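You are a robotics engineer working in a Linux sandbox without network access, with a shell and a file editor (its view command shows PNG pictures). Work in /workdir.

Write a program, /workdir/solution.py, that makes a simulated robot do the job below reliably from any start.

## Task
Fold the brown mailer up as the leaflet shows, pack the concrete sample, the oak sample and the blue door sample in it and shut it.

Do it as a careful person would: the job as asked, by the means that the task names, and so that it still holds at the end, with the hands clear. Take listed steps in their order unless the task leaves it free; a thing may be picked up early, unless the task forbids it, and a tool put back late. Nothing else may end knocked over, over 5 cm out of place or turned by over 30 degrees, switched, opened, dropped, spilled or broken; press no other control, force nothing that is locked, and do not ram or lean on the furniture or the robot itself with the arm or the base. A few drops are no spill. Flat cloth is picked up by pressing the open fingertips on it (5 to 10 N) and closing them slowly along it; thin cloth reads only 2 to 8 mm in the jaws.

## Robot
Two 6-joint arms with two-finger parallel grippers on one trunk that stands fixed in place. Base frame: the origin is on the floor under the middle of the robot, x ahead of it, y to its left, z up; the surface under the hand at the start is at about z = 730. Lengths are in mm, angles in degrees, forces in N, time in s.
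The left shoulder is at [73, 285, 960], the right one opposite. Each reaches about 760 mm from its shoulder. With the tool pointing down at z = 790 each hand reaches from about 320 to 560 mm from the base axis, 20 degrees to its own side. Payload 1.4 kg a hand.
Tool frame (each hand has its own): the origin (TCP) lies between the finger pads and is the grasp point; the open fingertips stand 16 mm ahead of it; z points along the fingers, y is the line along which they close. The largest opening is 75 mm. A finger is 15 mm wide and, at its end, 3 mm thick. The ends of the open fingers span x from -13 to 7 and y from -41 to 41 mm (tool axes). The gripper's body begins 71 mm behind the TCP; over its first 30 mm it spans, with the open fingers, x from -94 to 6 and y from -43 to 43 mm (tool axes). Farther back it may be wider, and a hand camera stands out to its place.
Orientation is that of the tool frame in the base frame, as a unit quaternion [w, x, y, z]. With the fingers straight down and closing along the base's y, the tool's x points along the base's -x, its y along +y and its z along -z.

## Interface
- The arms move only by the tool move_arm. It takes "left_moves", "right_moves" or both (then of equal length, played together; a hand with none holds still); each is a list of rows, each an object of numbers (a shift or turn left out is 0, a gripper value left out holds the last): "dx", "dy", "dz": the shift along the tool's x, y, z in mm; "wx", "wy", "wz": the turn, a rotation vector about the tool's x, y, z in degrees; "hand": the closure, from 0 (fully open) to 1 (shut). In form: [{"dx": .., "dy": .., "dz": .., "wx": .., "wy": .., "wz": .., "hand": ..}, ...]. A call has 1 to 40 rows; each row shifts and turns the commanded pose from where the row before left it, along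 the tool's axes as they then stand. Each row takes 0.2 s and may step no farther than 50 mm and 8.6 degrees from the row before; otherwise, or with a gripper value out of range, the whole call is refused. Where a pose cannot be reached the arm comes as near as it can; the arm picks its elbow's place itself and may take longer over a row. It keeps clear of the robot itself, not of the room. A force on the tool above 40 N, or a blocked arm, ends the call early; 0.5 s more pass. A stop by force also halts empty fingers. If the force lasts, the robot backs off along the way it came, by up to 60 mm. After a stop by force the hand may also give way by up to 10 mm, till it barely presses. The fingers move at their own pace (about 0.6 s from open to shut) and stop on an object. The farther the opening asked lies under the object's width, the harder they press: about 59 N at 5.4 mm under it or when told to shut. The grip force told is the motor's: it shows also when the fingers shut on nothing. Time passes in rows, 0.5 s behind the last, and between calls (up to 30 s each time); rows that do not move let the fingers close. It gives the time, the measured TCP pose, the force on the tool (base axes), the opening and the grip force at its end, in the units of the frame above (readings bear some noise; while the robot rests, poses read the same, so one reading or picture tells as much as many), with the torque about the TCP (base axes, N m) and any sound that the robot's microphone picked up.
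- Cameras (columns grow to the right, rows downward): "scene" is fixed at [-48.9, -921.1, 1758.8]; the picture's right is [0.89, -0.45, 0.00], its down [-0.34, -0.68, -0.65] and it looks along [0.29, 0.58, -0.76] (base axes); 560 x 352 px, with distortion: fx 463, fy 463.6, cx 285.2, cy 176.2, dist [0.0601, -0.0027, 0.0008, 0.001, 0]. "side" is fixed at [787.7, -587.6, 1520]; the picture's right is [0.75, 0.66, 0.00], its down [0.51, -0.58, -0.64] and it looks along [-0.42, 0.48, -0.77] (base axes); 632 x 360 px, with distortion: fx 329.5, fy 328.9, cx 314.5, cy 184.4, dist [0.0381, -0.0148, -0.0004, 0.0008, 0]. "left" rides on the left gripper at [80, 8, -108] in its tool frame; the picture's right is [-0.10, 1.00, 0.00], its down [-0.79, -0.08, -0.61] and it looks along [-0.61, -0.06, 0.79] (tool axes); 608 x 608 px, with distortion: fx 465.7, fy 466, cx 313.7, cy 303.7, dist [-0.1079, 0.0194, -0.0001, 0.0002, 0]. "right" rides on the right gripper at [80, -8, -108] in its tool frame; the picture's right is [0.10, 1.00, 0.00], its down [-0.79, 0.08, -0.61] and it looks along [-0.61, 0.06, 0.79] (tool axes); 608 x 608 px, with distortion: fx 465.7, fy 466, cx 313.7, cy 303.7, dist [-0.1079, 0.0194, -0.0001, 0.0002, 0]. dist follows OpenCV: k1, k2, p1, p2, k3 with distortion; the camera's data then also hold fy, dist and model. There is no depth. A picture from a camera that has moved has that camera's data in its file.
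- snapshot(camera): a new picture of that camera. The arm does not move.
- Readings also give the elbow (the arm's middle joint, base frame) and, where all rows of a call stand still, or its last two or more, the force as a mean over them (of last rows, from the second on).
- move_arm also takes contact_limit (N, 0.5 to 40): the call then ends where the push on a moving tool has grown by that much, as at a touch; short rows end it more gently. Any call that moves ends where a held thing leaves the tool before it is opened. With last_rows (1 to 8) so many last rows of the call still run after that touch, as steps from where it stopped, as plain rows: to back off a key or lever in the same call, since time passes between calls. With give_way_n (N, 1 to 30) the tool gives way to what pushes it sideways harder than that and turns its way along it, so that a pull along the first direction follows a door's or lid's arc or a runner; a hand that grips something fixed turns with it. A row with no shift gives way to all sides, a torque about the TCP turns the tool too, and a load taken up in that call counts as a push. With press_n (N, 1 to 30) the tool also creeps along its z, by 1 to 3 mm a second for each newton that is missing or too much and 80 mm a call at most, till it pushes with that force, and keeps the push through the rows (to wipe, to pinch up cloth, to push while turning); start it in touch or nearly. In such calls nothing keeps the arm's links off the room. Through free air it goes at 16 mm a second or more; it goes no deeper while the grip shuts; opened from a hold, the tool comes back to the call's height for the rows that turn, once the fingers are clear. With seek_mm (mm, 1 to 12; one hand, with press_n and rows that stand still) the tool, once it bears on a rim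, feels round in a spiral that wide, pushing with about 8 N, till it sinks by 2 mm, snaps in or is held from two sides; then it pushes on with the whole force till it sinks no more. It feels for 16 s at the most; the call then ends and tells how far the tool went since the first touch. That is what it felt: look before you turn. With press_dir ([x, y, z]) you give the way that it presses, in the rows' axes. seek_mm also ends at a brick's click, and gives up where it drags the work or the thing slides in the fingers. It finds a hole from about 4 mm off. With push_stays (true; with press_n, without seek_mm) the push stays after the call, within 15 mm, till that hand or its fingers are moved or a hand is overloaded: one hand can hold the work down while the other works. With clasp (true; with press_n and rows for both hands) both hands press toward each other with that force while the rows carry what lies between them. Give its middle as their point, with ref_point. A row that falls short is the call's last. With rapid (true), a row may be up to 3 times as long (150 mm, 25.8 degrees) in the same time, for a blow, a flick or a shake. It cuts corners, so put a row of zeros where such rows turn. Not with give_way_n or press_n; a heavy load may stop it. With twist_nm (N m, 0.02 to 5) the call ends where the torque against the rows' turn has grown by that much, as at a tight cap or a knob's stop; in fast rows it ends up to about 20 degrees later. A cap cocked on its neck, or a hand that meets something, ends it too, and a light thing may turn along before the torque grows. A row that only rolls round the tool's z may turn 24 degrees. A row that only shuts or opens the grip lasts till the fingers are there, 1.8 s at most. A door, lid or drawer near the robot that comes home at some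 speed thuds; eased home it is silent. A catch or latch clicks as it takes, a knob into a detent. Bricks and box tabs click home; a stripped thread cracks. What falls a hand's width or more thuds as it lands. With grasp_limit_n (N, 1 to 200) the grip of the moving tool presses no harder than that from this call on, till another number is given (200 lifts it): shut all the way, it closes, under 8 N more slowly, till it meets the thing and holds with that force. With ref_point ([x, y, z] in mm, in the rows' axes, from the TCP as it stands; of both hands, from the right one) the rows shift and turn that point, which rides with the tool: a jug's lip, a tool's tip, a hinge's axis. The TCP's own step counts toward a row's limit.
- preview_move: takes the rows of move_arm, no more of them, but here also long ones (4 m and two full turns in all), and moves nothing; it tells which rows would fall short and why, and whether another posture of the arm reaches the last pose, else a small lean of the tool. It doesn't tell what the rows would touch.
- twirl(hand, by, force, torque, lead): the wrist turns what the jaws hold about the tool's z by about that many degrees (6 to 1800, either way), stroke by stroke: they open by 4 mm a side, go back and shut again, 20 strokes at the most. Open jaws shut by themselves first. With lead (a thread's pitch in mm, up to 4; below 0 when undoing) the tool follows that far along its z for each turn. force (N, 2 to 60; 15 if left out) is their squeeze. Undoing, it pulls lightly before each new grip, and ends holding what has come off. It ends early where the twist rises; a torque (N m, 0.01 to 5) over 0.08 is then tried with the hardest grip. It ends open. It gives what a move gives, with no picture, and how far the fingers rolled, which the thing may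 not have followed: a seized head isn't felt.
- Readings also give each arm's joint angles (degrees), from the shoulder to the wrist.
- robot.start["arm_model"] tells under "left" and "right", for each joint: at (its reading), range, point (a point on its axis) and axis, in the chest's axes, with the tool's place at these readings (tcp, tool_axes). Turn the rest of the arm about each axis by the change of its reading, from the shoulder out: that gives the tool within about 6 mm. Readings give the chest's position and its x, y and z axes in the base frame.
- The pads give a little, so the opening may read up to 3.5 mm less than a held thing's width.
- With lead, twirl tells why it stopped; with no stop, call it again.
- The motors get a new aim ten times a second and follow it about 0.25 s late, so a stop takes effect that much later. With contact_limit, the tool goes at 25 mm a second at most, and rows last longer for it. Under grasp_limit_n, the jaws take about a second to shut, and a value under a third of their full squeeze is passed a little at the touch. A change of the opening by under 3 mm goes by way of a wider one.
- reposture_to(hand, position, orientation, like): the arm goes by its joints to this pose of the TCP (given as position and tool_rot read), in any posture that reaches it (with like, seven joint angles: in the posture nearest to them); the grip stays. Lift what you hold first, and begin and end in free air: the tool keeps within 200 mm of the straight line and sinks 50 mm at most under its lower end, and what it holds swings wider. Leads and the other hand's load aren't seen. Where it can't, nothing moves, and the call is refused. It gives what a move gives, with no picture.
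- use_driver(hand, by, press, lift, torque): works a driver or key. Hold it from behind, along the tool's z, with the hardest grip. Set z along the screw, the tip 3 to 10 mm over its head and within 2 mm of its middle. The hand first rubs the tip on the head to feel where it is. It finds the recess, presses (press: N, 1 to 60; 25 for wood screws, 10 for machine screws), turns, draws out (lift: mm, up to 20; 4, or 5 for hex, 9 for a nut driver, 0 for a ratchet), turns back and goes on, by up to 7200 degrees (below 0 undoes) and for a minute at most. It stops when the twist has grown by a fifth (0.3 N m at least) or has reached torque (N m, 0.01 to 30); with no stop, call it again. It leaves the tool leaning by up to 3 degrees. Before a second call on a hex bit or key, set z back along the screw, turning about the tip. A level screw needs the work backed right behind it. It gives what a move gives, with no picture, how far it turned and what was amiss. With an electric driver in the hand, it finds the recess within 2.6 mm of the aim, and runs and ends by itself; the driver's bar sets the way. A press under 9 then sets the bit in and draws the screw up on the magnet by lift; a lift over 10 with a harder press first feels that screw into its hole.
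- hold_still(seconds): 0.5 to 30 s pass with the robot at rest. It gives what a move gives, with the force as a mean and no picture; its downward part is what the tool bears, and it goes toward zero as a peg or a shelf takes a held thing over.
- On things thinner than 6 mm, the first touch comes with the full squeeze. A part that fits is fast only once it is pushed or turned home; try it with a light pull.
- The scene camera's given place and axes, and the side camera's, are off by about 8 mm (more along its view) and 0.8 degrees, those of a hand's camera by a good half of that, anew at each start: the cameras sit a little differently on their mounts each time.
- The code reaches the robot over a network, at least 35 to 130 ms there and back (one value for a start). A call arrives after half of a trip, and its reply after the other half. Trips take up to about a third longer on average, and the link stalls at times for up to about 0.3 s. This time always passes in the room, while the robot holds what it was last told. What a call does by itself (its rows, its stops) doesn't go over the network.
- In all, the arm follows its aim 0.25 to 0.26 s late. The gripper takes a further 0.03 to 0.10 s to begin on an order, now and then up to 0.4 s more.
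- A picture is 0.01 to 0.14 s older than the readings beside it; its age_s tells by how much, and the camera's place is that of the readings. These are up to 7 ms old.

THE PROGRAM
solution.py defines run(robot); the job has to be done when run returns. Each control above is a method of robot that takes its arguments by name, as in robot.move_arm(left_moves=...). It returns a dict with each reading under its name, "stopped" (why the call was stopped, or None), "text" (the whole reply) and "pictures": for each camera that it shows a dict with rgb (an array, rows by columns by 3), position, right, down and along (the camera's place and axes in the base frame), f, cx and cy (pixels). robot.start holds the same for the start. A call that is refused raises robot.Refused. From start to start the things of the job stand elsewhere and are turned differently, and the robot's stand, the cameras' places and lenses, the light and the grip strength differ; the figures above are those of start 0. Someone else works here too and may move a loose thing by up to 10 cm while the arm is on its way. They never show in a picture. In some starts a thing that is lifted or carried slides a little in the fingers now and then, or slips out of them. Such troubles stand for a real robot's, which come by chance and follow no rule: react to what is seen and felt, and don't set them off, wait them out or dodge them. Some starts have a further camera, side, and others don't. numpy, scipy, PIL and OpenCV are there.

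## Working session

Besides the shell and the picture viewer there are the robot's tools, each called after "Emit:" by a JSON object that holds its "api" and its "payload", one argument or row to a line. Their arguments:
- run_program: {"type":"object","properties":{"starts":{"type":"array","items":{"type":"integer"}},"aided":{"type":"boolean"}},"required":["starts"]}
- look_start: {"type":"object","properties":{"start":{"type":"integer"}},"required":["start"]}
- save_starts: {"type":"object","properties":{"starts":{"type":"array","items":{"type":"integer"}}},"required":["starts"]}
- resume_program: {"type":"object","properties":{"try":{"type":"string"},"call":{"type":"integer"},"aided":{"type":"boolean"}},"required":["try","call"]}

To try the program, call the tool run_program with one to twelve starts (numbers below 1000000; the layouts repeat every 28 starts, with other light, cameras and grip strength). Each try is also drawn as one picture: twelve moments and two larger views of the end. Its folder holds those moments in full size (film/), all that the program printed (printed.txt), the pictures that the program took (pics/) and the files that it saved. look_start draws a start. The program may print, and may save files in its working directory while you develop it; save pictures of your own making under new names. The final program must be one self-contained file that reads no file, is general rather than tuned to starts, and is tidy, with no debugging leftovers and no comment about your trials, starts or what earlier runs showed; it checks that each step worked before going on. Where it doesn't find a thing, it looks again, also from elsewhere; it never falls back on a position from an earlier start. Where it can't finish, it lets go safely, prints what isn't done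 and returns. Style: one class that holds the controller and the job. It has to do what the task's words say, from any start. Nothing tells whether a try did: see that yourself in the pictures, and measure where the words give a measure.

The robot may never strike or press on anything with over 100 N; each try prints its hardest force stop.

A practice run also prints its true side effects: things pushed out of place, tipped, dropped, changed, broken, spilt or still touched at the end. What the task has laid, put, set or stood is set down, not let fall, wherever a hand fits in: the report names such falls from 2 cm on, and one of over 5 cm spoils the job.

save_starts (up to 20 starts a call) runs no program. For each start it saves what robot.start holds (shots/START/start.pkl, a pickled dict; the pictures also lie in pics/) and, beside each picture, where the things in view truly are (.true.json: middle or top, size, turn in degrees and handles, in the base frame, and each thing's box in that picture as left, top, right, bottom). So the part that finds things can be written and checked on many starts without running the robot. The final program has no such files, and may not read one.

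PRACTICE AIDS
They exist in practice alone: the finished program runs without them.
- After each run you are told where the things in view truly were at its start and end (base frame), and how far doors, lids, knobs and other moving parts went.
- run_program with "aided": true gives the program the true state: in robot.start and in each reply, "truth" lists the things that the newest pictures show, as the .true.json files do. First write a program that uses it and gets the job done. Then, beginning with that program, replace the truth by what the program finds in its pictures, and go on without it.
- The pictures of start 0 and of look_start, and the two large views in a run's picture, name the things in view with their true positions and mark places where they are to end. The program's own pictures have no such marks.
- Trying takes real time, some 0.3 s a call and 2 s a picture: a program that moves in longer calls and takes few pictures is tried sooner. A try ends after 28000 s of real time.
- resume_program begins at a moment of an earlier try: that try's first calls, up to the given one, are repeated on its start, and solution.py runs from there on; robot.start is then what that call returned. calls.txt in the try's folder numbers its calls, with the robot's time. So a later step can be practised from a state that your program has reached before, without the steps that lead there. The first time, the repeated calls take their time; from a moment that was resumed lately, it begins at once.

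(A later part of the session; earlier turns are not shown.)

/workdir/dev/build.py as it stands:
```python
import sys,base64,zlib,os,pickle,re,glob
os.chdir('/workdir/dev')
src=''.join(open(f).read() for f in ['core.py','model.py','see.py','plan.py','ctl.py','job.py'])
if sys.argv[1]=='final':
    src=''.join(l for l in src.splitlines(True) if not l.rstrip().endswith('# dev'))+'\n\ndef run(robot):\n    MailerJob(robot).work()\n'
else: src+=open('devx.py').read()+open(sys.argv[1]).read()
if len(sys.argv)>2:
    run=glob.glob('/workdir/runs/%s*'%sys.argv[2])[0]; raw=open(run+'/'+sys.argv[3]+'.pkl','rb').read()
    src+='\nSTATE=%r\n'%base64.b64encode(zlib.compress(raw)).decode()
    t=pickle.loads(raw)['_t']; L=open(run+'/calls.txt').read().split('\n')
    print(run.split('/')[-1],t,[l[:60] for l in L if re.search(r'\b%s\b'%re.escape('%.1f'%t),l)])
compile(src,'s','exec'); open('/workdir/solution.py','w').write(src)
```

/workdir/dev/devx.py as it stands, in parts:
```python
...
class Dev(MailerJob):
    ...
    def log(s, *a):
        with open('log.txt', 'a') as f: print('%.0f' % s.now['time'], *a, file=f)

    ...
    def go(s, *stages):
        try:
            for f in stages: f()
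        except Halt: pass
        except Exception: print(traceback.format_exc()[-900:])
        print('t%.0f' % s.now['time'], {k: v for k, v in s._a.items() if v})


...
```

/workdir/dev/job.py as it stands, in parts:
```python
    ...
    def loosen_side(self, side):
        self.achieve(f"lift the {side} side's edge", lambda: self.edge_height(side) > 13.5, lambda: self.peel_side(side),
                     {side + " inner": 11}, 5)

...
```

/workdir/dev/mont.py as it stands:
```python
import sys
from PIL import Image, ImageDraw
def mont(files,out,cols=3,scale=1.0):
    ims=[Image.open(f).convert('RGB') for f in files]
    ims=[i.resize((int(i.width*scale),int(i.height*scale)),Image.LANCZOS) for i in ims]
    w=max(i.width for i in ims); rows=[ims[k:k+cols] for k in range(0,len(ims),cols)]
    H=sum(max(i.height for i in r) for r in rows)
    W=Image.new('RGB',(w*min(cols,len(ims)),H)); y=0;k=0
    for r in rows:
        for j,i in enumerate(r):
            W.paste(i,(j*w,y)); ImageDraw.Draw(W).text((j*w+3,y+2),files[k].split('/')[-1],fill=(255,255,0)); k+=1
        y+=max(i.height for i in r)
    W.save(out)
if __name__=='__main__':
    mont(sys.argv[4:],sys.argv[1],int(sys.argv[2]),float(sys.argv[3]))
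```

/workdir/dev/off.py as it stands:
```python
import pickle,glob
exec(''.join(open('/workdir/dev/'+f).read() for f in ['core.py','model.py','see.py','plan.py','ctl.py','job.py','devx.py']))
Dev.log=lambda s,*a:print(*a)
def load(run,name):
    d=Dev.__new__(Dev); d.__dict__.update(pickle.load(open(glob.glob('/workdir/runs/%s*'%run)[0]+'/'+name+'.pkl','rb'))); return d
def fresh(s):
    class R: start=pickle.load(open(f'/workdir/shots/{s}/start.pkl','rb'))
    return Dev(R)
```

```bash
cd /workdir/dev
sed -i 's/{side + " inner": 11}, 5)/{side + " inner": 12}, 5)/' job.py
(python dry.py 5 4 2>&1 | cut -c1-200 | uniq | tail -30) & (python dry.py 27 26 2>&1 | cut -c1-200 | uniq | tail -30 > /tmp/o2); wait; cat /tmp/o2
```

```text
start 5
sighted 5;     nudge oak [193. 134. -78.] [ 95.3 -55.    0. ] [np.float64(22.496508705493685), np.float64(46.113070123120266)]
cleared 51; flat 90; front 168; walls 218; ears 376; peeled 435; right 489; left 528; packed 603; wings 661; bent 683; The mailer is folded, packed and shut.
721 s sim 20 s cpu
start 4
sighted 5;     nudge blue [256. 253.  26.] [  -0. -110.    0.] [np.float64(32.57652885262043), np.float64(51.47422469991005)]
cleared 73; flat 94; front 173; walls 223; ears 381; peeled 440; right 494; left 533; packed 608; wings 667; bent 689; The mailer is folded, packed and shut.
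727 s sim 23 s cpu
start 27
sighted 5;     nudge blue [617. 131. 242.] [-27.5  47.6   0. ] [np.float64(42.73373796768792), np.float64(59.13064141237943)]
cleared 54; flat 92; front 170; walls 220; ears 378; peeled 437; right 491; left 530; packed 603; wings 662; bent 684; The mailer is folded, packed and shut.
721 s sim 32 s cpu
start 26
sighted 5; cleared 25; flat 61; front 140; walls 190; ears 348; peeled 407; right 460; left 499; packed 577; wings 635; bent 658; The mailer is folded, packed and shut.
695 s sim 14 s cpu
```

```bash
cd /workdir/dev
cat > x.py <<'EOF'


def run(robot):
    d = Dev(robot); d.cheat = True; d.go(d.work)
EOF
python build.py x.py
```

```text
(no output)
```

Emit:
{"api": "run_program", "payload": {
  "starts": [0,4,5,7,23,26],
  "aided": true
}}

```text
start 0: the program ran to its end; ended at 1096 s after 522 calls; force stops 0; side effects: none; picture: runs/063_start0/film.png
truly, at the start (base frame, mm): brown mailer middle [299.0, -319.0, 731.0], turned -90.0 degrees; concrete sample middle [238.0, 81.0, 738.0], turned -58.0 degrees; brown mailer inside top [303.0, -319.0, 733.0], turned -90.0 degrees; oak sample middle [533.0, 192.0, 738.0], turned 119.0 degrees; blue door sample middle [241.0, -21.0, 738.0], turned -65.0 degrees; brown mailer left inner wall middle [299.0, -100.0, 731.0], turned to 0.0 degrees (shut 90.0, open 0.0); brown mailer left wall top middle [299.0, -140.0, 731.0], turned to 0.0 degrees (shut 90.0, open 0.0); brown mailer left outer wall middle [299.0, -179.0, 731.0], turned to 0.0 degrees (shut 90.0, open 0.0); brown mailer left front ear middle [202.0, -192.0, 731.0], turned to -0.0 degrees (shut 90.0, open 0.0); brown mailer front wall middle [201.0, -319.0, 731.0], turned to 0.0 degrees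 (shut 90.0, open 0.0); brown mailer left back ear middle [395.0, -192.0, 731.0], turned to 0.0 degrees (shut 90.0, open 0.0); brown mailer back wall middle [397.0, -320.0, 731.0], turned to -0.0 degrees (shut 90.0, open 0.0); brown mailer right outer wall middle [299.0, -459.0, 731.0], turned to 0.0 degrees (shut 90.0, open 0.0); brown mailer right front ear middle [202.0, -447.0, 731.0], turned to -0.0 degrees (shut 90.0, open 0.0); brown mailer right back ear middle [395.0, -447.0, 731.0], turned to 0.0 degrees (shut 90.0, open 0.0); brown mailer lid middle [493.0, -320.0, 731.0], turned to -0.0 degrees (shut 90.0, open 0.0)
truly, at the end (base frame, mm): brown mailer middle [390.0, -46.0, 731.0], turned -91.0 degrees; concrete sample middle [370.0, -103.0, 741.0], turned 85.0 degrees; brown mailer inside top [394.0, -46.0, 733.0], turned -91.0 degrees; oak sample middle [380.0, 16.0, 741.0], turned 89.0 degrees; blue door sample middle [383.0, -44.0, 741.0], turned 88.0 degrees; brown mailer left wall top middle [391.0, 54.0, 805.0], turned to 80.1 degrees (shut 90.0, open 0.0); brown mailer left lid wing middle [388.0, 45.0, 785.0], turned to 91.6 degrees (shut 90.0, open 0.0); brown mailer left front ear middle [355.0, 54.0, 768.0], turned to 89.5 degrees (shut 90.0, open 0.0); brown mailer right wall top middle [388.0, -146.0, 805.0], turned to 88.4 degrees (shut 90.0, open 0.0); brown mailer left outer wall middle [391.0, 57.0, 768.0], turned to 89.7 degrees (shut 90.0, open 0.0); brown mailer left inner wall middle [391.0, 50.0, 770.0], turned to 99.2 degrees (shut 90.0, open 0.0); brown mailer lid middle [390.0, -46.0, 812.0], turned to 81.9 degrees (shut 90.0, open 0.0); brown mailer tuck flap middle [331.0, -45.0, 786.0], turned to 96.0 degrees (shut 90.0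, open 0.0); swivel spout middle [409.0, 387.0, 842.0], turned 50.0 degrees; brown mailer left back ear middle [424.0, 53.0, 766.0], turned to 89.6 degrees (shut 90.0, open 0.0); brown mailer right lid wing middle [386.0, -139.0, 785.0], turned to 89.1 degrees (shut 90.0, open 0.0)
truly, parts that move: brown mailer left inner wall turns from 90 (shut) to 0 (open) degrees: 0 at the start, -0.1 to 111 on the way, 99.2 at the end; brown mailer left wall top turns from 90 (shut) to 0 (open) degrees: 0 at the start, -1 to 90 on the way, 80.1 at the end; brown mailer left outer wall turns from 90 (shut) to 0 (open) degrees: 0 at the start, -0.2 to 90.5 on the way, 89.7 at the end; brown mailer left front ear turns from 90 (shut) to 0 (open) degrees: -0 at the start, -31.5 to 152 on the way, 89.5 at the end; brown mailer front wall turns from 90 (shut) to 0 (open) degrees: 0 at the start, 0 to 148.1 on the way, 86.7 at the end; brown mailer left back ear turns from 90 (shut) to 0 (open) degrees: 0 at the start, -3.2 to 155.5 on the way, 89.6 at the end; brown mailer back wall turns from 90 (shut) to 0 (open) degrees: -0 at the start, -0.1 to 91.1 on the way, 91 at the end; brown mailer right outer wall turns from 90 (shut) to 0 (open) degrees: 0 at the start, -0.1 to 90.3 on the way, 89.6 at the end
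The mailer is folded, packed and shut.
t1096 {'Li': 99, 'Lt': 80, 'Lo': 90, 'Lfe': 90, 'Lbe': 90, 'front': 87, 'Lw': 92, 'back': 91, 'Ro': 90, 'Rfe': 90, 'lid': 82, 'Rbe': 90, 'tuck': 96, 'Rw': 89, 'Rt': 88, 'Ri': 91}

start 4: the program ran to its end; ended at 813 s after 381 calls; force stops 0; side effects: none; picture: runs/063_start4/film.png
truly, at the start (base frame, mm): brown mailer middle [307.0, -159.0, 731.0], turned -109.0 degrees; concrete sample middle [397.0, 180.0, 738.0], turned 155.0 degrees; brown mailer inside top [311.0, -161.0, 733.0], turned -109.0 degrees; oak sample middle [273.0, 120.0, 738.0], turned 178.0 degrees; blue door sample middle [256.0, 253.0, 738.0], turned -64.0 degrees; brown mailer left outer wall middle [352.0, -27.0, 731.0], turned to 0.0 degrees (shut 90.0, open 0.0); brown mailer front wall middle [214.0, -128.0, 731.0], turned to 0.0 degrees (shut 90.0, open 0.0); brown mailer left front ear middle [256.0, -7.0, 731.0], turned to -0.0 degrees (shut 90.0, open 0.0); brown mailer back wall middle [400.0, -191.0, 731.0], turned to -0.0 degrees (shut 90.0, open 0.0); brown mailer left wall top middle [365.0, 11.0, 731.0], turned to 0.0 degrees (shut 90.0, open 0.0); brown mailer left back ear middle [439.0, -70.0, 731.0], turned to 0.0 degrees (shut 90.0, open 0.0); brown mailer left inner wall middle [377.0, 48.0, 731.0], turned to 0.0 degrees (shut 90.0, open 0.0); brown mailer right outer wall middle [262.0, -292.0, 731.0], turned to -0.0 degrees (shut 90.0, open 0.0); brown mailer right front ear middle [174.0, -249.0, 731.0], turned to -0.0 degrees (shut 90.0, open 0.0); brown mailer right back ear middle [357.0, -311.0, 731.0], turned to 0.0 degrees (shut 90.0, open 0.0); brown mailer lid middle [491.0, -222.0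, 731.0], turned to -0.0 degrees (shut 90.0, open 0.0)
truly, at the end (base frame, mm): brown mailer middle [442.0, -126.0, 731.0], turned -86.0 degrees; concrete sample middle [340.0, 215.0, 738.0], turned 73.0 degrees; brown mailer inside top [446.0, -126.0, 733.0], turned -86.0 degrees; oak sample middle [488.0, 203.0, 738.0], turned -103.0 degrees; blue door sample middle [407.0, 282.0, 738.0], turned -93.0 degrees; brown mailer tuck flap middle [505.0, -122.0, 953.0], turned to 26.7 degrees (shut 90.0, open 0.0); brown mailer right lid wing middle [526.0, -240.0, 863.0], turned to 0.0 degrees (shut 90.0, open 0.0); brown mailer right front ear middle [411.0, -229.0, 769.0], turned to 87.7 degrees (shut 90.0, open 0.0); brown mailer left lid wing middle [511.0, -2.0, 863.0], turned to 0.1 degrees (shut 90.0, open 0.0); brown mailer left front ear middle [396.0, -19.0, 769.0], turned to 69.9 degrees (shut 90.0, open 0.0); brown mailer front wall middle [377.0, -130.0, 768.0], turned to 84.0 degrees (shut 90.0, open 0.0); brown mailer left inner wall middle [429.0, 92.0, 739.0], turned to 11.0 degrees (shut 90.0, open 0.0); brown mailer lid middle [519.0, -121.0, 863.0], turned to 10.2 degrees (shut 90.0, open 0.0); brown mailer right back ear middle [490.0, -222.0, 771.0], turned to 92.5 degrees (shut 90.0, open 0.0); brown mailer right inner wall middle [456.0, -344.0, 739.0], turned to 10.8 degrees (shut 90.0, open 0.0); brown mailer right wall top middle [454.0, -305.0, 732.0], turned to 0.9 degrees (shut 90.0, open 0.0)
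truly, parts that move: brown mailer left outer wall turns from 90 (shut) to 0 (open) degrees: 0 at the start, -0.1 to 0.3 on the way, 0.3 at the end; brown mailer front wall turns from 90 (shut) to 0 (open) degrees: 0 at the start, -0.1 to 147.7 on the way, 84 at the end; brown mailer left front ear turns from 90 (shut) to 0 (open) degrees: -0 at the start, -30 to 150.1 on the way, 69.9 at the end; brown mailer back wall turns from 90 (shut) to 0 (open) degrees: -0 at the start, -0 to 134.9 on the way, 78.9 at the end; brown mailer left wall top turns from 90 (shut) to 0 (open) degrees: 0 at the start, -0.9 to 14.2 on the way, 0.8 at the end; brown mailer left back ear turns from 90 (shut) to 0 (open) degrees: 0 at the start, -3.2 to 153.8 on the way, 89.1 at the end; brown mailer left inner wall turns from 90 (shut) to 0 (open) degrees: 0 at the start, 0 to 30.2 on the way, 11 at the end; brown mailer right outer wall turns from 90 (shut) to 0 (open) degrees: -0 at the start, -1.9 to 0.4 on the way, 0.2 at the end
While I tried to roll the right side wall: a pose was out of reach
While I tried to roll the right side wall: a pose was out of reach
While I tried to roll the right side wall: a pose was out of reach
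Stopped: I could not roll the right side wall. Not done: folding the mailer, packing the samples, shutting the mailer.
t812 {'front': 84, 'Lfe': 70, 'back': 79, 'Lt': 1, 'Lbe': 89, 'Li': 11, 'Rfe': 88, 'Rbe': 92, 'lid': 10, 'Rt': 1, 'Ri': 11, 'tuck': 27}

start 5: the program ran to its end; ended at 922 s after 415 calls; force stops 0; side effects: none; picture: runs/063_start5/film.png
truly, at the start (base frame, mm): brown mailer middle [262.0, -132.0, 731.0], turned -101.0 degrees; concrete sample middle [279.0, 171.0, 738.0], turned -28.0 degrees; brown mailer inside top [266.0, -132.0, 733.0], turned -101.0 degrees; oak sample middle [193.0, 134.0, 738.0], turned -168.0 degrees; blue door sample middle [443.0, 108.0, 738.0], turned -116.0 degrees; brown mailer back wall middle [358.0, -150.0, 731.0], turned to -0.0 degrees (shut 90.0, open 0.0); brown mailer left inner wall middle [302.0, 84.0, 731.0], turned to 0.0 degrees (shut 90.0, open 0.0); brown mailer left back ear middle [380.0, -24.0, 731.0], turned to 0.0 degrees (shut 90.0, open 0.0); brown mailer left outer wall middle [287.0, 6.0, 731.0], turned to 0.0 degrees (shut 90.0, open 0.0); brown mailer left wall top middle [295.0, 45.0, 731.0], turned to 0.0 degrees (shut 90.0, open 0.0); brown mailer lid middle [453.0, -167.0, 731.0], turned to -0.0 degrees (shut 90.0, open 0.0); brown mailer front wall middle [166.0, -114.0, 731.0], turned to 0.0 degrees (shut 90.0, open 0.0); brown mailer right back ear middle [333.0, -275.0, 731.0], turned to 0.0 degrees (shut 90.0, open 0.0); brown mailer left lid wing middle [475.0, -50.0, 731.0], turned to 0.0 degrees (shut 90.0, open 0.0); brown mailer left front ear middle [190.0, 11.0, 731.0], turned to -0.0 degrees (shut 90.0, open 0.0); brown mailer right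 outer wall middle [236.0, -269.0, 731.0], turned to 0.0 degrees (shut 90.0, open 0.0)
truly, at the end (base frame, mm): brown mailer middle [419.0, -139.0, 731.0], turned -92.0 degrees; concrete sample middle [279.0, 171.0, 738.0], turned -28.0 degrees; brown mailer inside top [423.0, -139.0, 733.0], turned -92.0 degrees; oak sample middle [241.0, 232.0, 738.0], turned 179.0 degrees; blue door sample middle [382.0, 223.0, 738.0], turned -104.0 degrees; brown mailer right inner wall middle [412.0, -284.0, 806.0], turned to 62.1 degrees (shut 90.0, open 0.0); brown mailer right wall top middle [412.0, -304.0, 775.0], turned to 31.8 degrees (shut 90.0, open 0.0); brown mailer right front ear middle [377.0, -240.0, 769.0], turned to 84.8 degrees (shut 90.0, open 0.0); brown mailer right lid wing middle [523.0, -263.0, 855.0], turned to -0.1 degrees (shut 90.0, open 0.0); brown mailer right outer wall middle [413.0, -273.0, 752.0], turned to 33.4 degrees (shut 90.0, open 0.0); brown mailer right back ear middle [459.0, -241.0, 773.0], turned to 88.6 degrees (shut 90.0, open 0.0); brown mailer front wall middle [354.0, -136.0, 768.0], turned to 85.3 degrees (shut 90.0, open 0.0); brown mailer tuck flap middle [564.0, -145.0, 940.0], turned to 12.4 degrees (shut 90.0, open 0.0); brown mailer left front ear middle [386.0, -37.0, 769.0], turned to 88.4 degrees (shut 90.0, open 0.0); brown mailer left inner wall middle [428.0, 80.0, 738.0], turned to 10.0 degrees (shut 90.0, open 0.0); brown mailer lid middle [528.0, -143.0, 855.0], turned to -11.0 degrees (shut 90.0, open 0.0)
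truly, parts that move: brown mailer back wall turns from 90 (shut) to 0 (open) degrees: -0 at the start, -0.1 to 88.6 on the way, 73.7 at the end; brown mailer left inner wall turns from 90 (shut) to 0 (open) degrees: 0 at the start, -0.2 to 27.8 on the way, 10 at the end; brown mailer left back ear turns from 90 (shut) to 0 (open) degrees: 0 at the start, -3.4 to 155.6 on the way, 86.3 at the end; brown mailer left outer wall turns from 90 (shut) to 0 (open) degrees: 0 at the start, -0.1 to 2.5 on the way, 0 at the end; brown mailer left wall top turns from 90 (shut) to 0 (open) degrees: 0 at the start, -0.8 to 14.2 on the way, 0.5 at the end; brown mailer lid turns from 90 (shut) to 0 (open) degrees: -0 at the start, -26.7 to 24.9 on the way, -11 at the end; brown mailer front wall turns from 90 (shut) to 0 (open) degrees: 0 at the start, 0 to 146.7 on the way, 85.3 at the end; brown mailer right back ear turns from 90 (shut) to 0 (open) degrees: 0 at the start, -1.2 to 153.6 on the way, 88.6 at the end
While I tried to roll the right side wall: a pose was out of reach
Stopped: I could not roll the right side wall. Not done: folding the mailer, packing the samples, shutting the mailer.
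t922 {'Li': 10, 'Lbe': 86, 'Lfe': 88, 'Rt': 32, 'Ro': 33, 'Ri': 62, 'Rbe': 89, 'Rfe': 85, 'lid': -11, 'back': 74, 'tuck': 12, 'front': 85}

start 7: the program ran to its end; ended at 294 s after 138 calls; force stops 0; side effects: none; picture: runs/063_start7/film.png
truly, at the start (base frame, mm): brown mailer middle [437.0, -193.0, 731.0], turned -83.0 degrees; concrete sample middle [428.0, 236.0, 738.0], turned 26.0 degrees; brown mailer inside top [441.0, -193.0, 733.0], turned -83.0 degrees; oak sample middle [634.0, 52.0, 738.0], turned 16.0 degrees; blue door sample middle [624.0, 214.0, 738.0], turned -116.0 degrees; brown mailer front wall middle [340.0, -205.0, 731.0], turned to 0.0 degrees (shut 90.0, open 0.0); brown mailer left front ear middle [326.0, -79.0, 731.0], turned to -0.0 degrees (shut 90.0, open 0.0); brown mailer left outer wall middle [420.0, -54.0, 731.0], turned to 0.0 degrees (shut 90.0, open 0.0); brown mailer left wall top middle [415.0, -15.0, 731.0], turned to 0.0 degrees (shut 90.0, open 0.0); brown mailer back wall middle [535.0, -181.0, 731.0], turned to -0.0 degrees (shut 90.0, open 0.0); brown mailer right front ear middle [357.0, -332.0, 731.0], turned to -0.0 degrees (shut 90.0, open 0.0); brown mailer left back ear middle [517.0, -55.0, 731.0], turned to 0.0 degrees (shut 90.0, open 0.0); brown mailer left inner wall middle [410.0, 24.0, 731.0], turned to 0.0 degrees (shut 90.0, open 0.0); brown mailer right outer wall middle [454.0, -332.0, 731.0], turned to -0.0 degrees (shut 90.0, open 0.0); brown mailer right wall top middle [459.0, -372.0, 731.0], turned to 0.0 degrees (shut 90.0, open 0.0); brown mailer right back ear middle [549.0, -308.0, 731.0], turned to 0.0 degrees (shut 90.0, open 0.0)
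truly, at the end (base frame, mm): brown mailer middle [370.0, -111.0, 732.0], turned -128.0 degrees; concrete sample middle [428.0, 236.0, 738.0], turned 26.0 degrees; brown mailer inside top [374.0, -114.0, 733.0], turned -128.0 degrees; oak sample middle [521.0, 201.0, 738.0], turned 77.0 degrees; blue door sample middle [624.0, 214.0, 738.0], turned -116.0 degrees; brown mailer right inner wall middle [235.0, -283.0, 731.0], turned to 0.1 degrees (shut 90.0, open 0.0); brown mailer right wall top middle [259.0, -252.0, 731.0], turned to -0.0 degrees (shut 90.0, open 0.0); brown mailer right outer wall middle [284.0, -221.0, 731.0], turned to -0.3 degrees (shut 90.0, open 0.0); brown mailer right back ear middle [367.0, -271.0, 732.0], turned to 0.7 degrees (shut 90.0, open 0.0); brown mailer left front ear middle [373.0, 49.0, 732.0], turned to 0.0 degrees (shut 90.0, open 0.0); brown mailer right front ear middle [215.0, -152.0, 732.0], turned to 0.1 degrees (shut 90.0, open 0.0); brown mailer right lid wing middle [449.0, -325.0, 732.0], turned to 0.8 degrees (shut 90.0, open 0.0); brown mailer front wall middle [294.0, -51.0, 732.0], turned to 0.0 degrees (shut 90.0, open 0.0); brown mailer back wall middle [447.0, -172.0, 732.0], turned to -0.1 degrees (shut 90.0, open 0.0); brown mailer left outer wall middle [457.0, -1.0, 732.0], turned to 0.0 degrees (shut 90.0, open 0.0); spout bush middle [400.0, 375.0, 747.0], turned -90.0 degrees
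truly, parts that move: brown mailer front wall turns from 90 (shut) to 0 (open) degrees: 0 at the start, -0.3 to 0.2 on the way, 0 at the end; brown mailer left front ear turns from 90 (shut) to 0 (open) degrees: -0 at the start, -0.1 to 0.2 on the way, 0 at the end; brown mailer left outer wall turns from 90 (shut) to 0 (open) degrees: 0 at the start, -0.1 to 0 on the way, 0 at the end; brown mailer left wall top turns from 90 (shut) to 0 (open) degrees: 0 at the start, -0.2 to 0.5 on the way, -0 at the end; brown mailer back wall turns from 90 (shut) to 0 (open) degrees: -0 at the start, -4.5 to 0.1 on the way, -0.1 at the end; brown mailer right front ear turns from 90 (shut) to 0 (open) degrees: -0 at the start, -0 to 0.1 on the way, 0.1 at the end; brown mailer left back ear turns from 90 (shut) to 0 (open) degrees: 0 at the start, 0 to 0.2 on the way, 0.2 at the end; brown mailer left inner wall turns from 90 (shut) to 0 (open) degrees: 0 at the start, -0.1 to 0.2 on the way, 0 at the end
Stopped: I could not move the mailer. Not done: folding the mailer, packing the samples, shutting the mailer.
t294 {'Rbe': 1, 'Rw': 1}

start 23: the program ran to its end; ended at 1215 s after 590 calls; force stops 0; side effects: none; picture: runs/063_start23/film.png
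truly, at the start (base frame, mm): brown mailer middle [404.0, -186.0, 731.0], turned -155.0 degrees; concrete sample middle [251.0, 102.0, 738.0], turned -29.0 degrees; brown mailer inside top [406.0, -190.0, 733.0], turned -155.0 degrees; oak sample middle [550.0, 175.0, 738.0], turned -23.0 degrees; blue door sample middle [396.0, 81.0, 738.0], turned -168.0 degrees; brown mailer right front ear middle [248.0, -153.0, 731.0], turned to -0.0 degrees (shut 90.0, open 0.0); brown mailer right outer wall middle [278.0, -245.0, 731.0], turned to -0.0 degrees (shut 90.0, open 0.0); spout bush middle [250.0, 275.0, 747.0], turned -90.0 degrees; brown mailer right wall top middle [242.0, -262.0, 731.0], turned to 0.0 degrees (shut 90.0, open 0.0); brown mailer front wall middle [363.0, -97.0, 731.0], turned to 0.0 degrees (shut 90.0, open 0.0); brown mailer right inner wall middle [206.0, -279.0, 731.0], turned to 0.0 degrees (shut 90.0, open 0.0); spout trim ring middle [320.0, 275.0, 736.0], turned -90.0 degrees; brown mailer right back ear middle [330.0, -328.0, 731.0], turned to 0.0 degrees (shut 90.0, open 0.0); soap nozzle middle [411.0, 261.0, 742.0], turned 80.0 degrees; swivel spout middle [459.0, 337.0, 842.0], turned 50.0 degrees; brown mailer back wall middle [446.0, -275.0, 731.0], turned to -0.0 degrees (shut 90.0, open 0.0)
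truly, at the end (base frame, mm): brown mailer middle [383.0, -47.0, 731.0], turned -89.0 degrees; concrete sample middle [375.0, -103.0, 741.0], turned 93.0 degrees; brown mailer inside top [387.0, -47.0, 733.0], turned -89.0 degrees; oak sample middle [374.0, 15.0, 741.0], turned -94.0 degrees; blue door sample middle [372.0, -46.0, 741.0], turned -89.0 degrees; brown mailer left wall top middle [382.0, 53.0, 805.0], turned to 79.2 degrees (shut 90.0, open 0.0); brown mailer left front ear middle [346.0, 53.0, 768.0], turned to 89.5 degrees (shut 90.0, open 0.0); brown mailer right wall top middle [384.0, -148.0, 806.0], turned to 68.0 degrees (shut 90.0, open 0.0); brown mailer left lid wing middle [386.0, 45.0, 775.0], turned to 90.7 degrees (shut 90.0, open 0.0); brown mailer left outer wall middle [382.0, 57.0, 768.0], turned to 89.7 degrees (shut 90.0, open 0.0); brown mailer left inner wall middle [382.0, 50.0, 770.0], turned to 100.1 degrees (shut 90.0, open 0.0); swivel spout middle [461.0, 340.0, 842.0], turned 53.0 degrees; spout bush middle [250.0, 275.0, 747.0], turned -90.0 degrees; brown mailer lid middle [386.0, -47.0, 803.0], turned to 92.6 degrees (shut 90.0, open 0.0); brown mailer right front ear middle [348.0, -147.0, 768.0], turned to 89.5 degrees (shut 90.0, open 0.0); brown mailer left back ear middle [416.0, 54.0, 767.0], turned to 89.6 degrees (shut 90.0, open 0.0)
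truly, parts that move: brown mailer right front ear turns from 90 (shut) to 0 (open) degrees: -0 at the start, -26.6 to 149.2 on the way, 89.5 at the end; brown mailer right outer wall turns from 90 (shut) to 0 (open) degrees: -0 at the start, -0.1 to 90.4 on the way, 89.7 at the end; brown mailer right wall top turns from 90 (shut) to 0 (open) degrees: 0 at the start, -0.4 to 79.3 on the way, 68 at the end; brown mailer front wall turns from 90 (shut) to 0 (open) degrees: 0 at the start, -0.1 to 146.2 on the way, 86.1 at the end; brown mailer right inner wall turns from 90 (shut) to 0 (open) degrees: 0 at the start, 0 to 111.1 on the way, 105.6 at the end; brown mailer right back ear turns from 90 (shut) to 0 (open) degrees: 0 at the start, -1.2 to 155.9 on the way, 89.6 at the end; brown mailer back wall turns from 90 (shut) to 0 (open) degrees: -0 at the start, -0.1 to 91.1 on the way, 89 at the end; brown mailer left front ear turns from 90 (shut) to 0 (open) degrees: -0 at the start, -26.6 to 156.3 on the way, 89.5 at the end
While I tried to move the samples out of the blank's way: the fingers missed the blue sample
The mailer is folded, packed and shut.
t1215 {'front': 86, 'Rt': 68, 'Ro': 90, 'Rbe': 90, 'Ri': 106, 'Rfe': 90, 'Lfe': 90, 'Rw': 99, 'back': 89, 'lid': 93, 'Lo': 90, 'Lt': 79, 'Li': 100, 'Lbe': 90, 'tuck': 87, 'Lw': 91}

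start 26: the program ran to its end; ended at 1196 s after 488 calls; force stops 1, the hardest at 40 N; side effects: tap spout was pushed out of place; picture: runs/063_start26/film.png
truly, at the start (base frame, mm): brown mailer middle [552.0, -143.0, 731.0], turned 121.0 degrees; concrete sample middle [390.0, 152.0, 738.0], turned 87.0 degrees; brown mailer inside top [548.0, -145.0, 733.0], turned 121.0 degrees; oak sample middle [463.0, 336.0, 738.0], turned 80.0 degrees; blue door sample middle [572.0, 264.0, 738.0], turned 74.0 degrees; brown mailer right lid wing middle [324.0, -139.0, 731.0], turned to 0.0 degrees (shut 90.0, open 0.0); brown mailer right back ear middle [404.0, -82.0, 731.0], turned to 0.0 degrees (shut 90.0, open 0.0); brown mailer right inner wall middle [440.0, 46.0, 731.0], turned to 0.0 degrees (shut 90.0, open 0.0); brown mailer right wall top middle [460.0, 12.0, 731.0], turned to 0.0 degrees (shut 90.0, open 0.0); brown mailer lid middle [385.0, -242.0, 731.0], turned to 0.0 degrees (shut 90.0, open 0.0); brown mailer tuck flap middle [305.0, -289.0, 731.0], turned to -0.0 degrees (shut 90.0, open 0.0); brown mailer right outer wall middle [481.0, -22.0, 731.0], turned to 0.0 degrees (shut 90.0, open 0.0); brown mailer back wall middle [467.0, -193.0, 731.0], turned to -0.0 degrees (shut 90.0, open 0.0); spout bush middle [350.0, 425.0, 747.0], turned -90.0 degrees; brown mailer right front ear middle [570.0, 16.0, 731.0], turned to -0.0 degrees (shut 90.0, open 0.0); spout trim ring middle [420.0, 425.0, 736.0], turned -90.0 degrees
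truly, at the end (base frame, mm): brown mailer middle [390.0, -108.0, 731.0], turned -116.0 degrees; concrete sample middle [344.0, 208.0, 738.0], turned 73.0 degrees; brown mailer inside top [394.0, -110.0, 733.0], turned -116.0 degrees; oak sample middle [463.0, 336.0, 738.0], turned 80.0 degrees; blue door sample middle [572.0, 264.0, 738.0], turned 74.0 degrees; brown mailer right inner wall middle [328.0, -234.0, 803.0], turned to 64.9 degrees (shut 90.0, open 0.0); brown mailer right lid wing middle [446.0, -268.0, 850.0], turned to -1.4 degrees (shut 90.0, open 0.0); brown mailer right wall top middle [317.0, -256.0, 775.0], turned to 36.9 degrees (shut 90.0, open 0.0); brown mailer tuck flap middle [538.0, -180.0, 931.0], turned to 14.1 degrees (shut 90.0, open 0.0); brown mailer right front ear middle [313.0, -182.0, 769.0], turned to 87.8 degrees (shut 90.0, open 0.0); brown mailer right back ear middle [389.0, -219.0, 774.0], turned to 89.9 degrees (shut 90.0, open 0.0); brown mailer right outer wall middle [331.0, -228.0, 752.0], turned to 33.3 degrees (shut 90.0, open 0.0); brown mailer lid middle [498.0, -161.0, 850.0], turned to -12.7 degrees (shut 90.0, open 0.0); brown mailer left front ear middle [404.0, 6.0, 769.0], turned to 72.1 degrees (shut 90.0, open 0.0); brown mailer front wall middle [332.0, -79.0, 768.0], turned to 84.9 degrees (shut 90.0, open 0.0); brown mailer back wall middle [457.0, -141.0, 766.0], turned to 69.4 degrees (shut 90.0, open 0.0)
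truly, parts that move: brown mailer right lid wing turns from 90 (shut) to 0 (open) degrees: 0 at the start, -3.7 to 0 on the way, -1.4 at the end; brown mailer right back ear turns from 90 (shut) to 0 (open) degrees: 0 at the start, -1.3 to 154.5 on the way, 89.9 at the end; brown mailer right inner wall turns from 90 (shut) to 0 (open) degrees: 0 at the start, 0 to 114.3 on the way, 64.9 at the end; brown mailer right wall top turns from 90 (shut) to 0 (open) degrees: 0 at the start, -0.3 to 69.6 on the way, 36.9 at the end; brown mailer lid turns from 90 (shut) to 0 (open) degrees: 0 at the start, -29.7 to 24.6 on the way, -12.7 at the end; brown mailer tuck flap turns from 90 (shut) to 0 (open) degrees: -0 at the start, -0 to 41.3 on the way, 14.1 at the end; brown mailer right outer wall turns from 90 (shut) to 0 (open) degrees: 0 at the start, -0.9 to 90.4 on the way, 33.3 at the end; brown mailer back wall turns from 90 (shut) to 0 (open) degrees: -0 at the start, -0 to 88.8 on the way, 69.4 at the end
While I tried to move the samples out of the blank's way: stopped in row 13 (left hand): the arm was blocked (forearm on something outside); the commanded pose is now the measured one
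While I tried to move the samples out of the blank's way: stopped in row 3 (left hand): the force on the tool passed its limit at 40 N (the readings are from after the stop); the commanded pose is now the measured one
While I tried to roll the right side wall: a pose was out of reach
While I tried to move the mailer: stopped in row 26 (right hand): the arm was blocked; the commanded pose is now the measured one
Stopped: I could not roll the right side wall. Not done: folding the mailer, packing the samples, shutting the mailer.
t1196 {'Ri': 65, 'Rt': 37, 'tuck': 14, 'Ro': 33, 'Rbe': 90, 'lid': -13, 'Rw': -1, 'Rfe': 88, 'back': 69, 'Lbe': 88, 'front': 85, 'Lt': -1, 'Li': 9, 'Lfe': 72}
```

```bash
cd /workdir/runs; for r in 063_*; do echo $r $(stat -c '%y' $r/log.txt | cut -c12-19) $(grep MARK $r/log.txt | awk '{print $3":"$1}' | tr '\n' ' '); done
```

```text
063_start0 03:02:40 sighted:68 cleared:146 flat:259 front:349 walls:406 ears:586 peeled:708 right:770 left:844 packed:939 wings:1006 bent:1054
063_start23 03:04:36 sighted:73 cleared:165 flat:270 front:385 walls:443 ears:620 peeled:818 right:884 left:932 packed:1026 wings:1096 bent:1139
063_start26 03:04:46 sighted:70 cleared:328 flat:536 front:627 walls:686 ears:866 peeled:1018
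063_start4 02:55:25 sighted:70 cleared:142 flat:252 front:343 walls:402 ears:603 peeled:729
063_start5 02:58:15 sighted:73 cleared:133 flat:265 front:356 walls:415 ears:598 peeled:776
063_start7 02:43:27 sighted:68 cleared:107
```

```bash
cd /workdir/runs; grep -E "slide|LOOK" 063_start7/log.txt | grep -v ">" | cut -c1-130 | tail -12; echo; grep -n -B3 -A3 "MISS" 063_start4/log.txt | head -24 | cut -c1-170; echo; awk '$1>=729' 063_start4/log.txt | head -12 | cut -c1-170
```

```text
174 slide [ 438.2 -170.6  -22.8] 14 14 [array([-20., 240.,   5.]), array([ 80., -20.,   5.])]
194 LOOK 5 [ 408.1 -150.1  -18.9] off [ 0.5 -1.9 -0.1] n 521 
194 slide [ 408.1 -150.1  -18.9] 10 10 [array([  0., 240.,   5.]), array([100., -40.,   5.])]
212 LOOK 6 [ 378.8 -138.6  -13.9] off [ 0.6 -1.3 -0.1] n 512 
212 slide [ 378.8 -138.6  -13.9] 7 7 [array([ 40., 240.,   5.]), array([ 140., -100.,    5.])]
229 LOOK 7 [ 348.7 -133.9  -12.7] off [ 0.5 -1.1 -0.3] n 485 
229 slide [ 348.7 -133.9  -12.7] 41 41 [array([-60.,  60.,   5.]), array([160., -20.,   5.])]
256 LOOK 8 [ 441.1 -178.   -51.8] off [ 1.5 -1.3 -0.2] n 461 
256 slide [ 441.1 -178.   -51.8] 14 14 [array([-100.,  120.,    5.]), array([120., -40.,   5.])]
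276 LOOK 9 [ 406.1 -135.   -45.3] off [ 0.6 -0.8  0.3] n 480 
276 slide [ 406.1 -135.   -45.3] 9 9 [array([-60., 140.,   5.]), array([160., -60.,   5.])]
294 LOOK 10 [ 370.7 -109.8  -38.1] off [ 0.2 -1.3  0.1] n 515 


729      
729 MARK peeled {'Lo': 0, 'front': 84, 'Lfe': 70, 'back': 68, 'Lt': 1, 'Lbe': 90, 'Li': 11, 'Ro': 0, 'Rfe': 88, 'Rbe': 93, 'lid': 10, 'Rt': 1, 'Ri': 11, 'Rw': 0, 'Lw': 0,
729 STEP roll the right side wall
732    roll_side>grip_ear>fly l(7 100 123) e(-2 0 1) F(-3 3 -2) w52  
733    roll_side>grip_ear l(44 100 51) e(-2 0 1) F(-3 4 1) w52  
734    roll_side>grip_ear l(44 100 52) e(-1 0 2) F(0 -1 1) w2  
737    roll_side>grip_ear l(24 103 35) e(-6 3 -8) F(-5 2 25) w2 box(1 1 1) back=87 Lbe=89 
741    roll_side>tip_lid_back>fly r(5 -43 134) e(-0 -0 0) F(-0 -1 1) w0 back=88 Lbe=90 
743    withdraw>let_go l(31 101 44) e(0 1 1) F(-2 1 -0) w2 Lbe=89 
744    withdraw>let_go l(29 100 44) e(-1 -0 2) F(0 -0 1) w12 back=79 
746    withdraw>let_go>lift_off l(-37 99 109) e(-1 -1 -0) F(2 -3 -1) w12  
747    withdraw>let_go r(5 -43 133) e(-1 -0 -1) F(0 0 1) w0  
```

```bash
cd /workdir/dev; ls ../runs/063_start7/film | head -20; python mont.py /tmp/m.png 3 0.8 $(ls ../runs/063_start7/film/*.png | tail -3)
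```

```text
00_0s.png
01_17s.png
02_36s.png
03_51s.png
04_70s.png
05_102s.png
06_125s.png
07_154s.png
08_181s.png
09_202s.png
10_248s.png
11_294s.png
```

View /tmp/m.png

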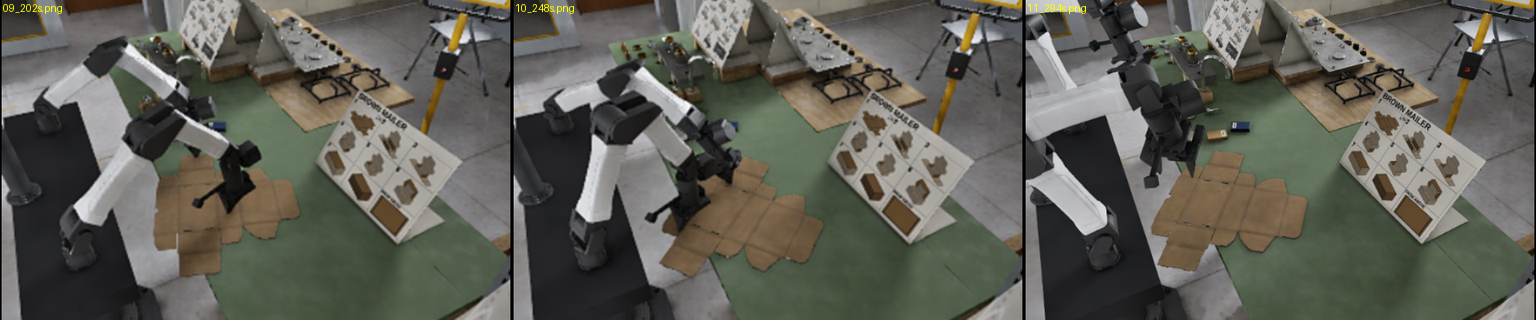

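```bash
cd /workdir/runs; awk '$1>=776' 063_start5/log.txt | sed -n 3,24p | cut -c1-150; echo; awk '$1>=1018' 063_start26/log.txt | sed -n 3,22p | cut -c1-150; grep -A1 -E "^(7[0-9][0-9]) " 063_start4/calls.txt | head -0; grep -i -E "reach" 063_start*/calls.txt | head -5
```

```text
776 STEP roll the right side wall
779    roll_side>grip_ear>fly l(10 98 126) e(1 -2 5) F(-3 3 -0) w52  
780    roll_side>grip_ear l(45 103 52) e(-0 3 1) F(-1 -0 0) w52  
782    roll_side>grip_ear l(45 102 51) e(-0 2 1) F(1 0 1) w2 box(-1 6 0) Lbe=90 
784    roll_side>grip_ear l(26 103 35) e(-5 3 -7) F(-5 4 24) w2 Lbe=91 back=88 
788    roll_side>tip_lid_back>fly r(1 -38 135) e(-1 -3 4) F(-1 -1 2) w0 box(1 5 0)  
790    roll_side>tip_lid_back r(100 -36 137) e(0 -1 6) F(-4 0 3) w0 box(3 4 1) Lbe=90 lid=-27 tuck=12 
793      
794    roll_side>tip_lid_back r(14 -39 146) e(-0 -4 3) F(2 0 -1) w0 Rfe=88 lid=-12 
803    roll_side>slip_under>fly r(2 -280 58) e(2 -1 10) F(-3 2 2) w0  
804    roll_side>slip_under r(-1 -266 20) e(-1 -3 9) F(2 -2 -1) w0  
806    roll_side>slip_under r(1 -246 9) e(1 -9 4) F(1 -4 -0) w0  
818    roll_side>glide r(15 -90 35) e(3 1 8) F(-1 1 2) w34 Lbe=91 Rt=66 Ro=90 Ri=88 Rfe=90 
819    roll_side r(14 -97 34) e(4 3 8) F(1 1 1) w34 Rt=65 Ro=89 Ri=96 Rfe=89 
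820    roll_side r(13 -100 33) e(3 -0 7) F(0 0 0) w8 Rt=66 Ro=90 Ri=114 Rfe=90 
822    roll_side r(13 -100 29) e(3 -1 9) F(-1 2 6) w9 Rt=67 Ri=113 
824    roll_side r(11 -100 27) e(1 -0 7) F(1 1 1) w11 Rt=62 Ri=116 back=89 
826    roll_side>let_go l(32 100 44) e(1 -0 2) F(2 -3 -0) w2 Lbe=90 back=88 
827    roll_side>let_go l(32 100 44) e(1 0 2) F(0 -0 -0) w30  
828    roll_side>let_go>lift_off l(-36 102 112) e(0 2 2) F(1 -2 -1) w30 front=83 
829    roll_side>let_go r(11 -100 27) e(1 -1 7) F(1 0 1) w11 Ri=117 
831    roll_side>let_go r(11 -101 26) e(1 -2 6) F(-1 0 0) w30 box(2 -7 1) Rt=54 Ro=89 Ri=106 Rbe=89 Rfe=89 back=82 

1018 STEP roll the right side wall
1020    roll_side>grip_ear>fly l(5 99 125) e(-3 -1 3) F(2 -3 1) w52  
1022    roll_side>grip_ear l(42 98 51) e(-2 -2 1) F(-2 2 1) w52  
1023    roll_side>grip_ear l(44 98 52) e(-1 -2 1) F(-2 2 -0) w2 box(-2 -5 -0) Lbe=90 
1026    roll_side>grip_ear l(24 103 33) e(-6 3 -9) F(-6 2 26) w2 box(0 -5 -0) back=88 
1030    roll_side>tip_lid_back>fly r(2 -34 135) e(-0 1 -0) F(-1 1 1) w0 Lbe=91 
1032    withdraw>let_go l(30 99 44) e(-1 -1 1) F(2 -3 -0) w2 Lbe=90 
1033    withdraw>let_go l(29 98 43) e(-2 -2 1) F(2 -1 -0) w12 back=79 Lbe=89 
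1034    withdraw>let_go>lift_off l(-36 97 109) e(0 -3 -1) F(-0 0 -1) w12  
1035    withdraw>let_go r(2 -34 135) e(-0 1 -0) F(-0 -0 0) w0  
1036    withdraw>let_go r(3 -35 135) e(0 -0 -0) F(-0 0 -0) w12  
1038    withdraw>let_go>lift_off r(-80 -40 181) e(0 -0 -0) F(2 0 0) w12  
1041    look>park>watch_from r(-173 -170 325) e(1 1 -0) F(-0 0 -1) w75  
1044    look>park>watch_from l(-168 253 335) e(-1 -2 2) F(1 -1 1) w75  
1044 LOOK 29 [ 442.1 -128.2    1. ] off [-2.2 -3.8  1. ] n 634 Ri=12+1 Rt=1+1 Ro=0-1 Rbe=90+5 lid=10-2 Rfe=88+2 back=79+1 front=80+7
1044 STEP roll the right side wall
1053    roll_side>grip_ear>fly l(-12 99 110) e(-1 -1 -0) F(-2 3 0) w52 box(-2 -4 1)  
1055    roll_side>grip_ear l(35 99 47) e(-2 -1 0) F(-3 3 1) w52  
1056    roll_side>grip_ear l(36 97 47) e(-1 -3 0) F(1 -1 1) w2 box(-2 -6 -0) Lbe=90 
1059    roll_side>grip_ear l(25 103 35) e(-6 3 -8) F(-4 3 24) w2 back=88 
```

```bash
cd /workdir/runs; cat > /tmp/e.py <<'EOF'
import re,glob,numpy as np
np.set_printoptions(precision=1,suppress=True)
for r in sorted(glob.glob('06[23]_*')):
    o=[]
    for h in 'lr':
        E=np.array([list(map(float,m.group(1).split())) for l in open(r+'/log.txt') if 'fly' in l or 'slip_under' in l for m in [re.search(r' %s\([^)]*\) e\(([^)]*)\)'%h,l)] if m])
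        o+=[h,'z %.1f±%.1f max %.0f'%(E[:,2].mean(),E[:,2].std(),abs(E[:,2]).max()),'xy %.1f max %.0f'%(E[:,:2].std(),abs(E[:,:2]).max())]
    print(r,*o)
EOF
python /tmp/e.py; grep -c heard 063_*/log.txt; grep -h heard 063_*/log.txt | cut -c1-200
```

```text
062_start1 l z -0.1±1.0 max 2 xy 1.3 max 3 r z 0.8±1.0 max 2 xy 0.9 max 3
062_start11 l z 0.9±1.1 max 2 xy 0.8 max 1 r z 1.3±0.5 max 2 xy 0.6 max 1
062_start9 l z 1.0±1.2 max 3 xy 0.9 max 3 r z 0.6±1.2 max 2 xy 0.9 max 2
063_start0 l z 0.5±2.0 max 6 xy 1.7 max 6 r z -0.2±1.7 max 4 xy 2.8 max 17
063_start23 l z 1.2±1.3 max 4 xy 1.4 max 4 r z 0.7±1.5 max 4 xy 1.6 max 8
063_start26 l z 0.9±2.0 max 6 xy 3.8 max 22 r z 1.6±1.3 max 3 xy 2.2 max 6
063_start4 l z 0.5±0.9 max 2 xy 0.9 max 2 r z -0.6±1.1 max 2 xy 1.7 max 10
063_start5 l z 1.7±1.3 max 5 xy 1.6 max 3 r z 3.0±2.6 max 10 xy 2.0 max 9
063_start7 l z 0.4±0.6 max 1 xy 0.8 max 2 r z 0.9±0.6 max 2 xy 0.9 max 2
063_start0/log.txt:2
063_start23/log.txt:1
063_start26/log.txt:0
063_start4/log.txt:0
063_start5/log.txt:0
063_start7/log.txt:0
752    roll_side r(14 -101 24) e(4 -2 4) F(-3 -2 10) w10 Rt=81 Ri=99  heard: click, click
826    roll_side l(15 101 25) e(5 2 5) F(-2 2 10) w10 Li=100 Lt=80  heard: click, click
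914    roll_side l(14 99 26) e(4 -1 6) F(-1 -0 8) w9 Lt=80 Li=100  heard: click, click
```

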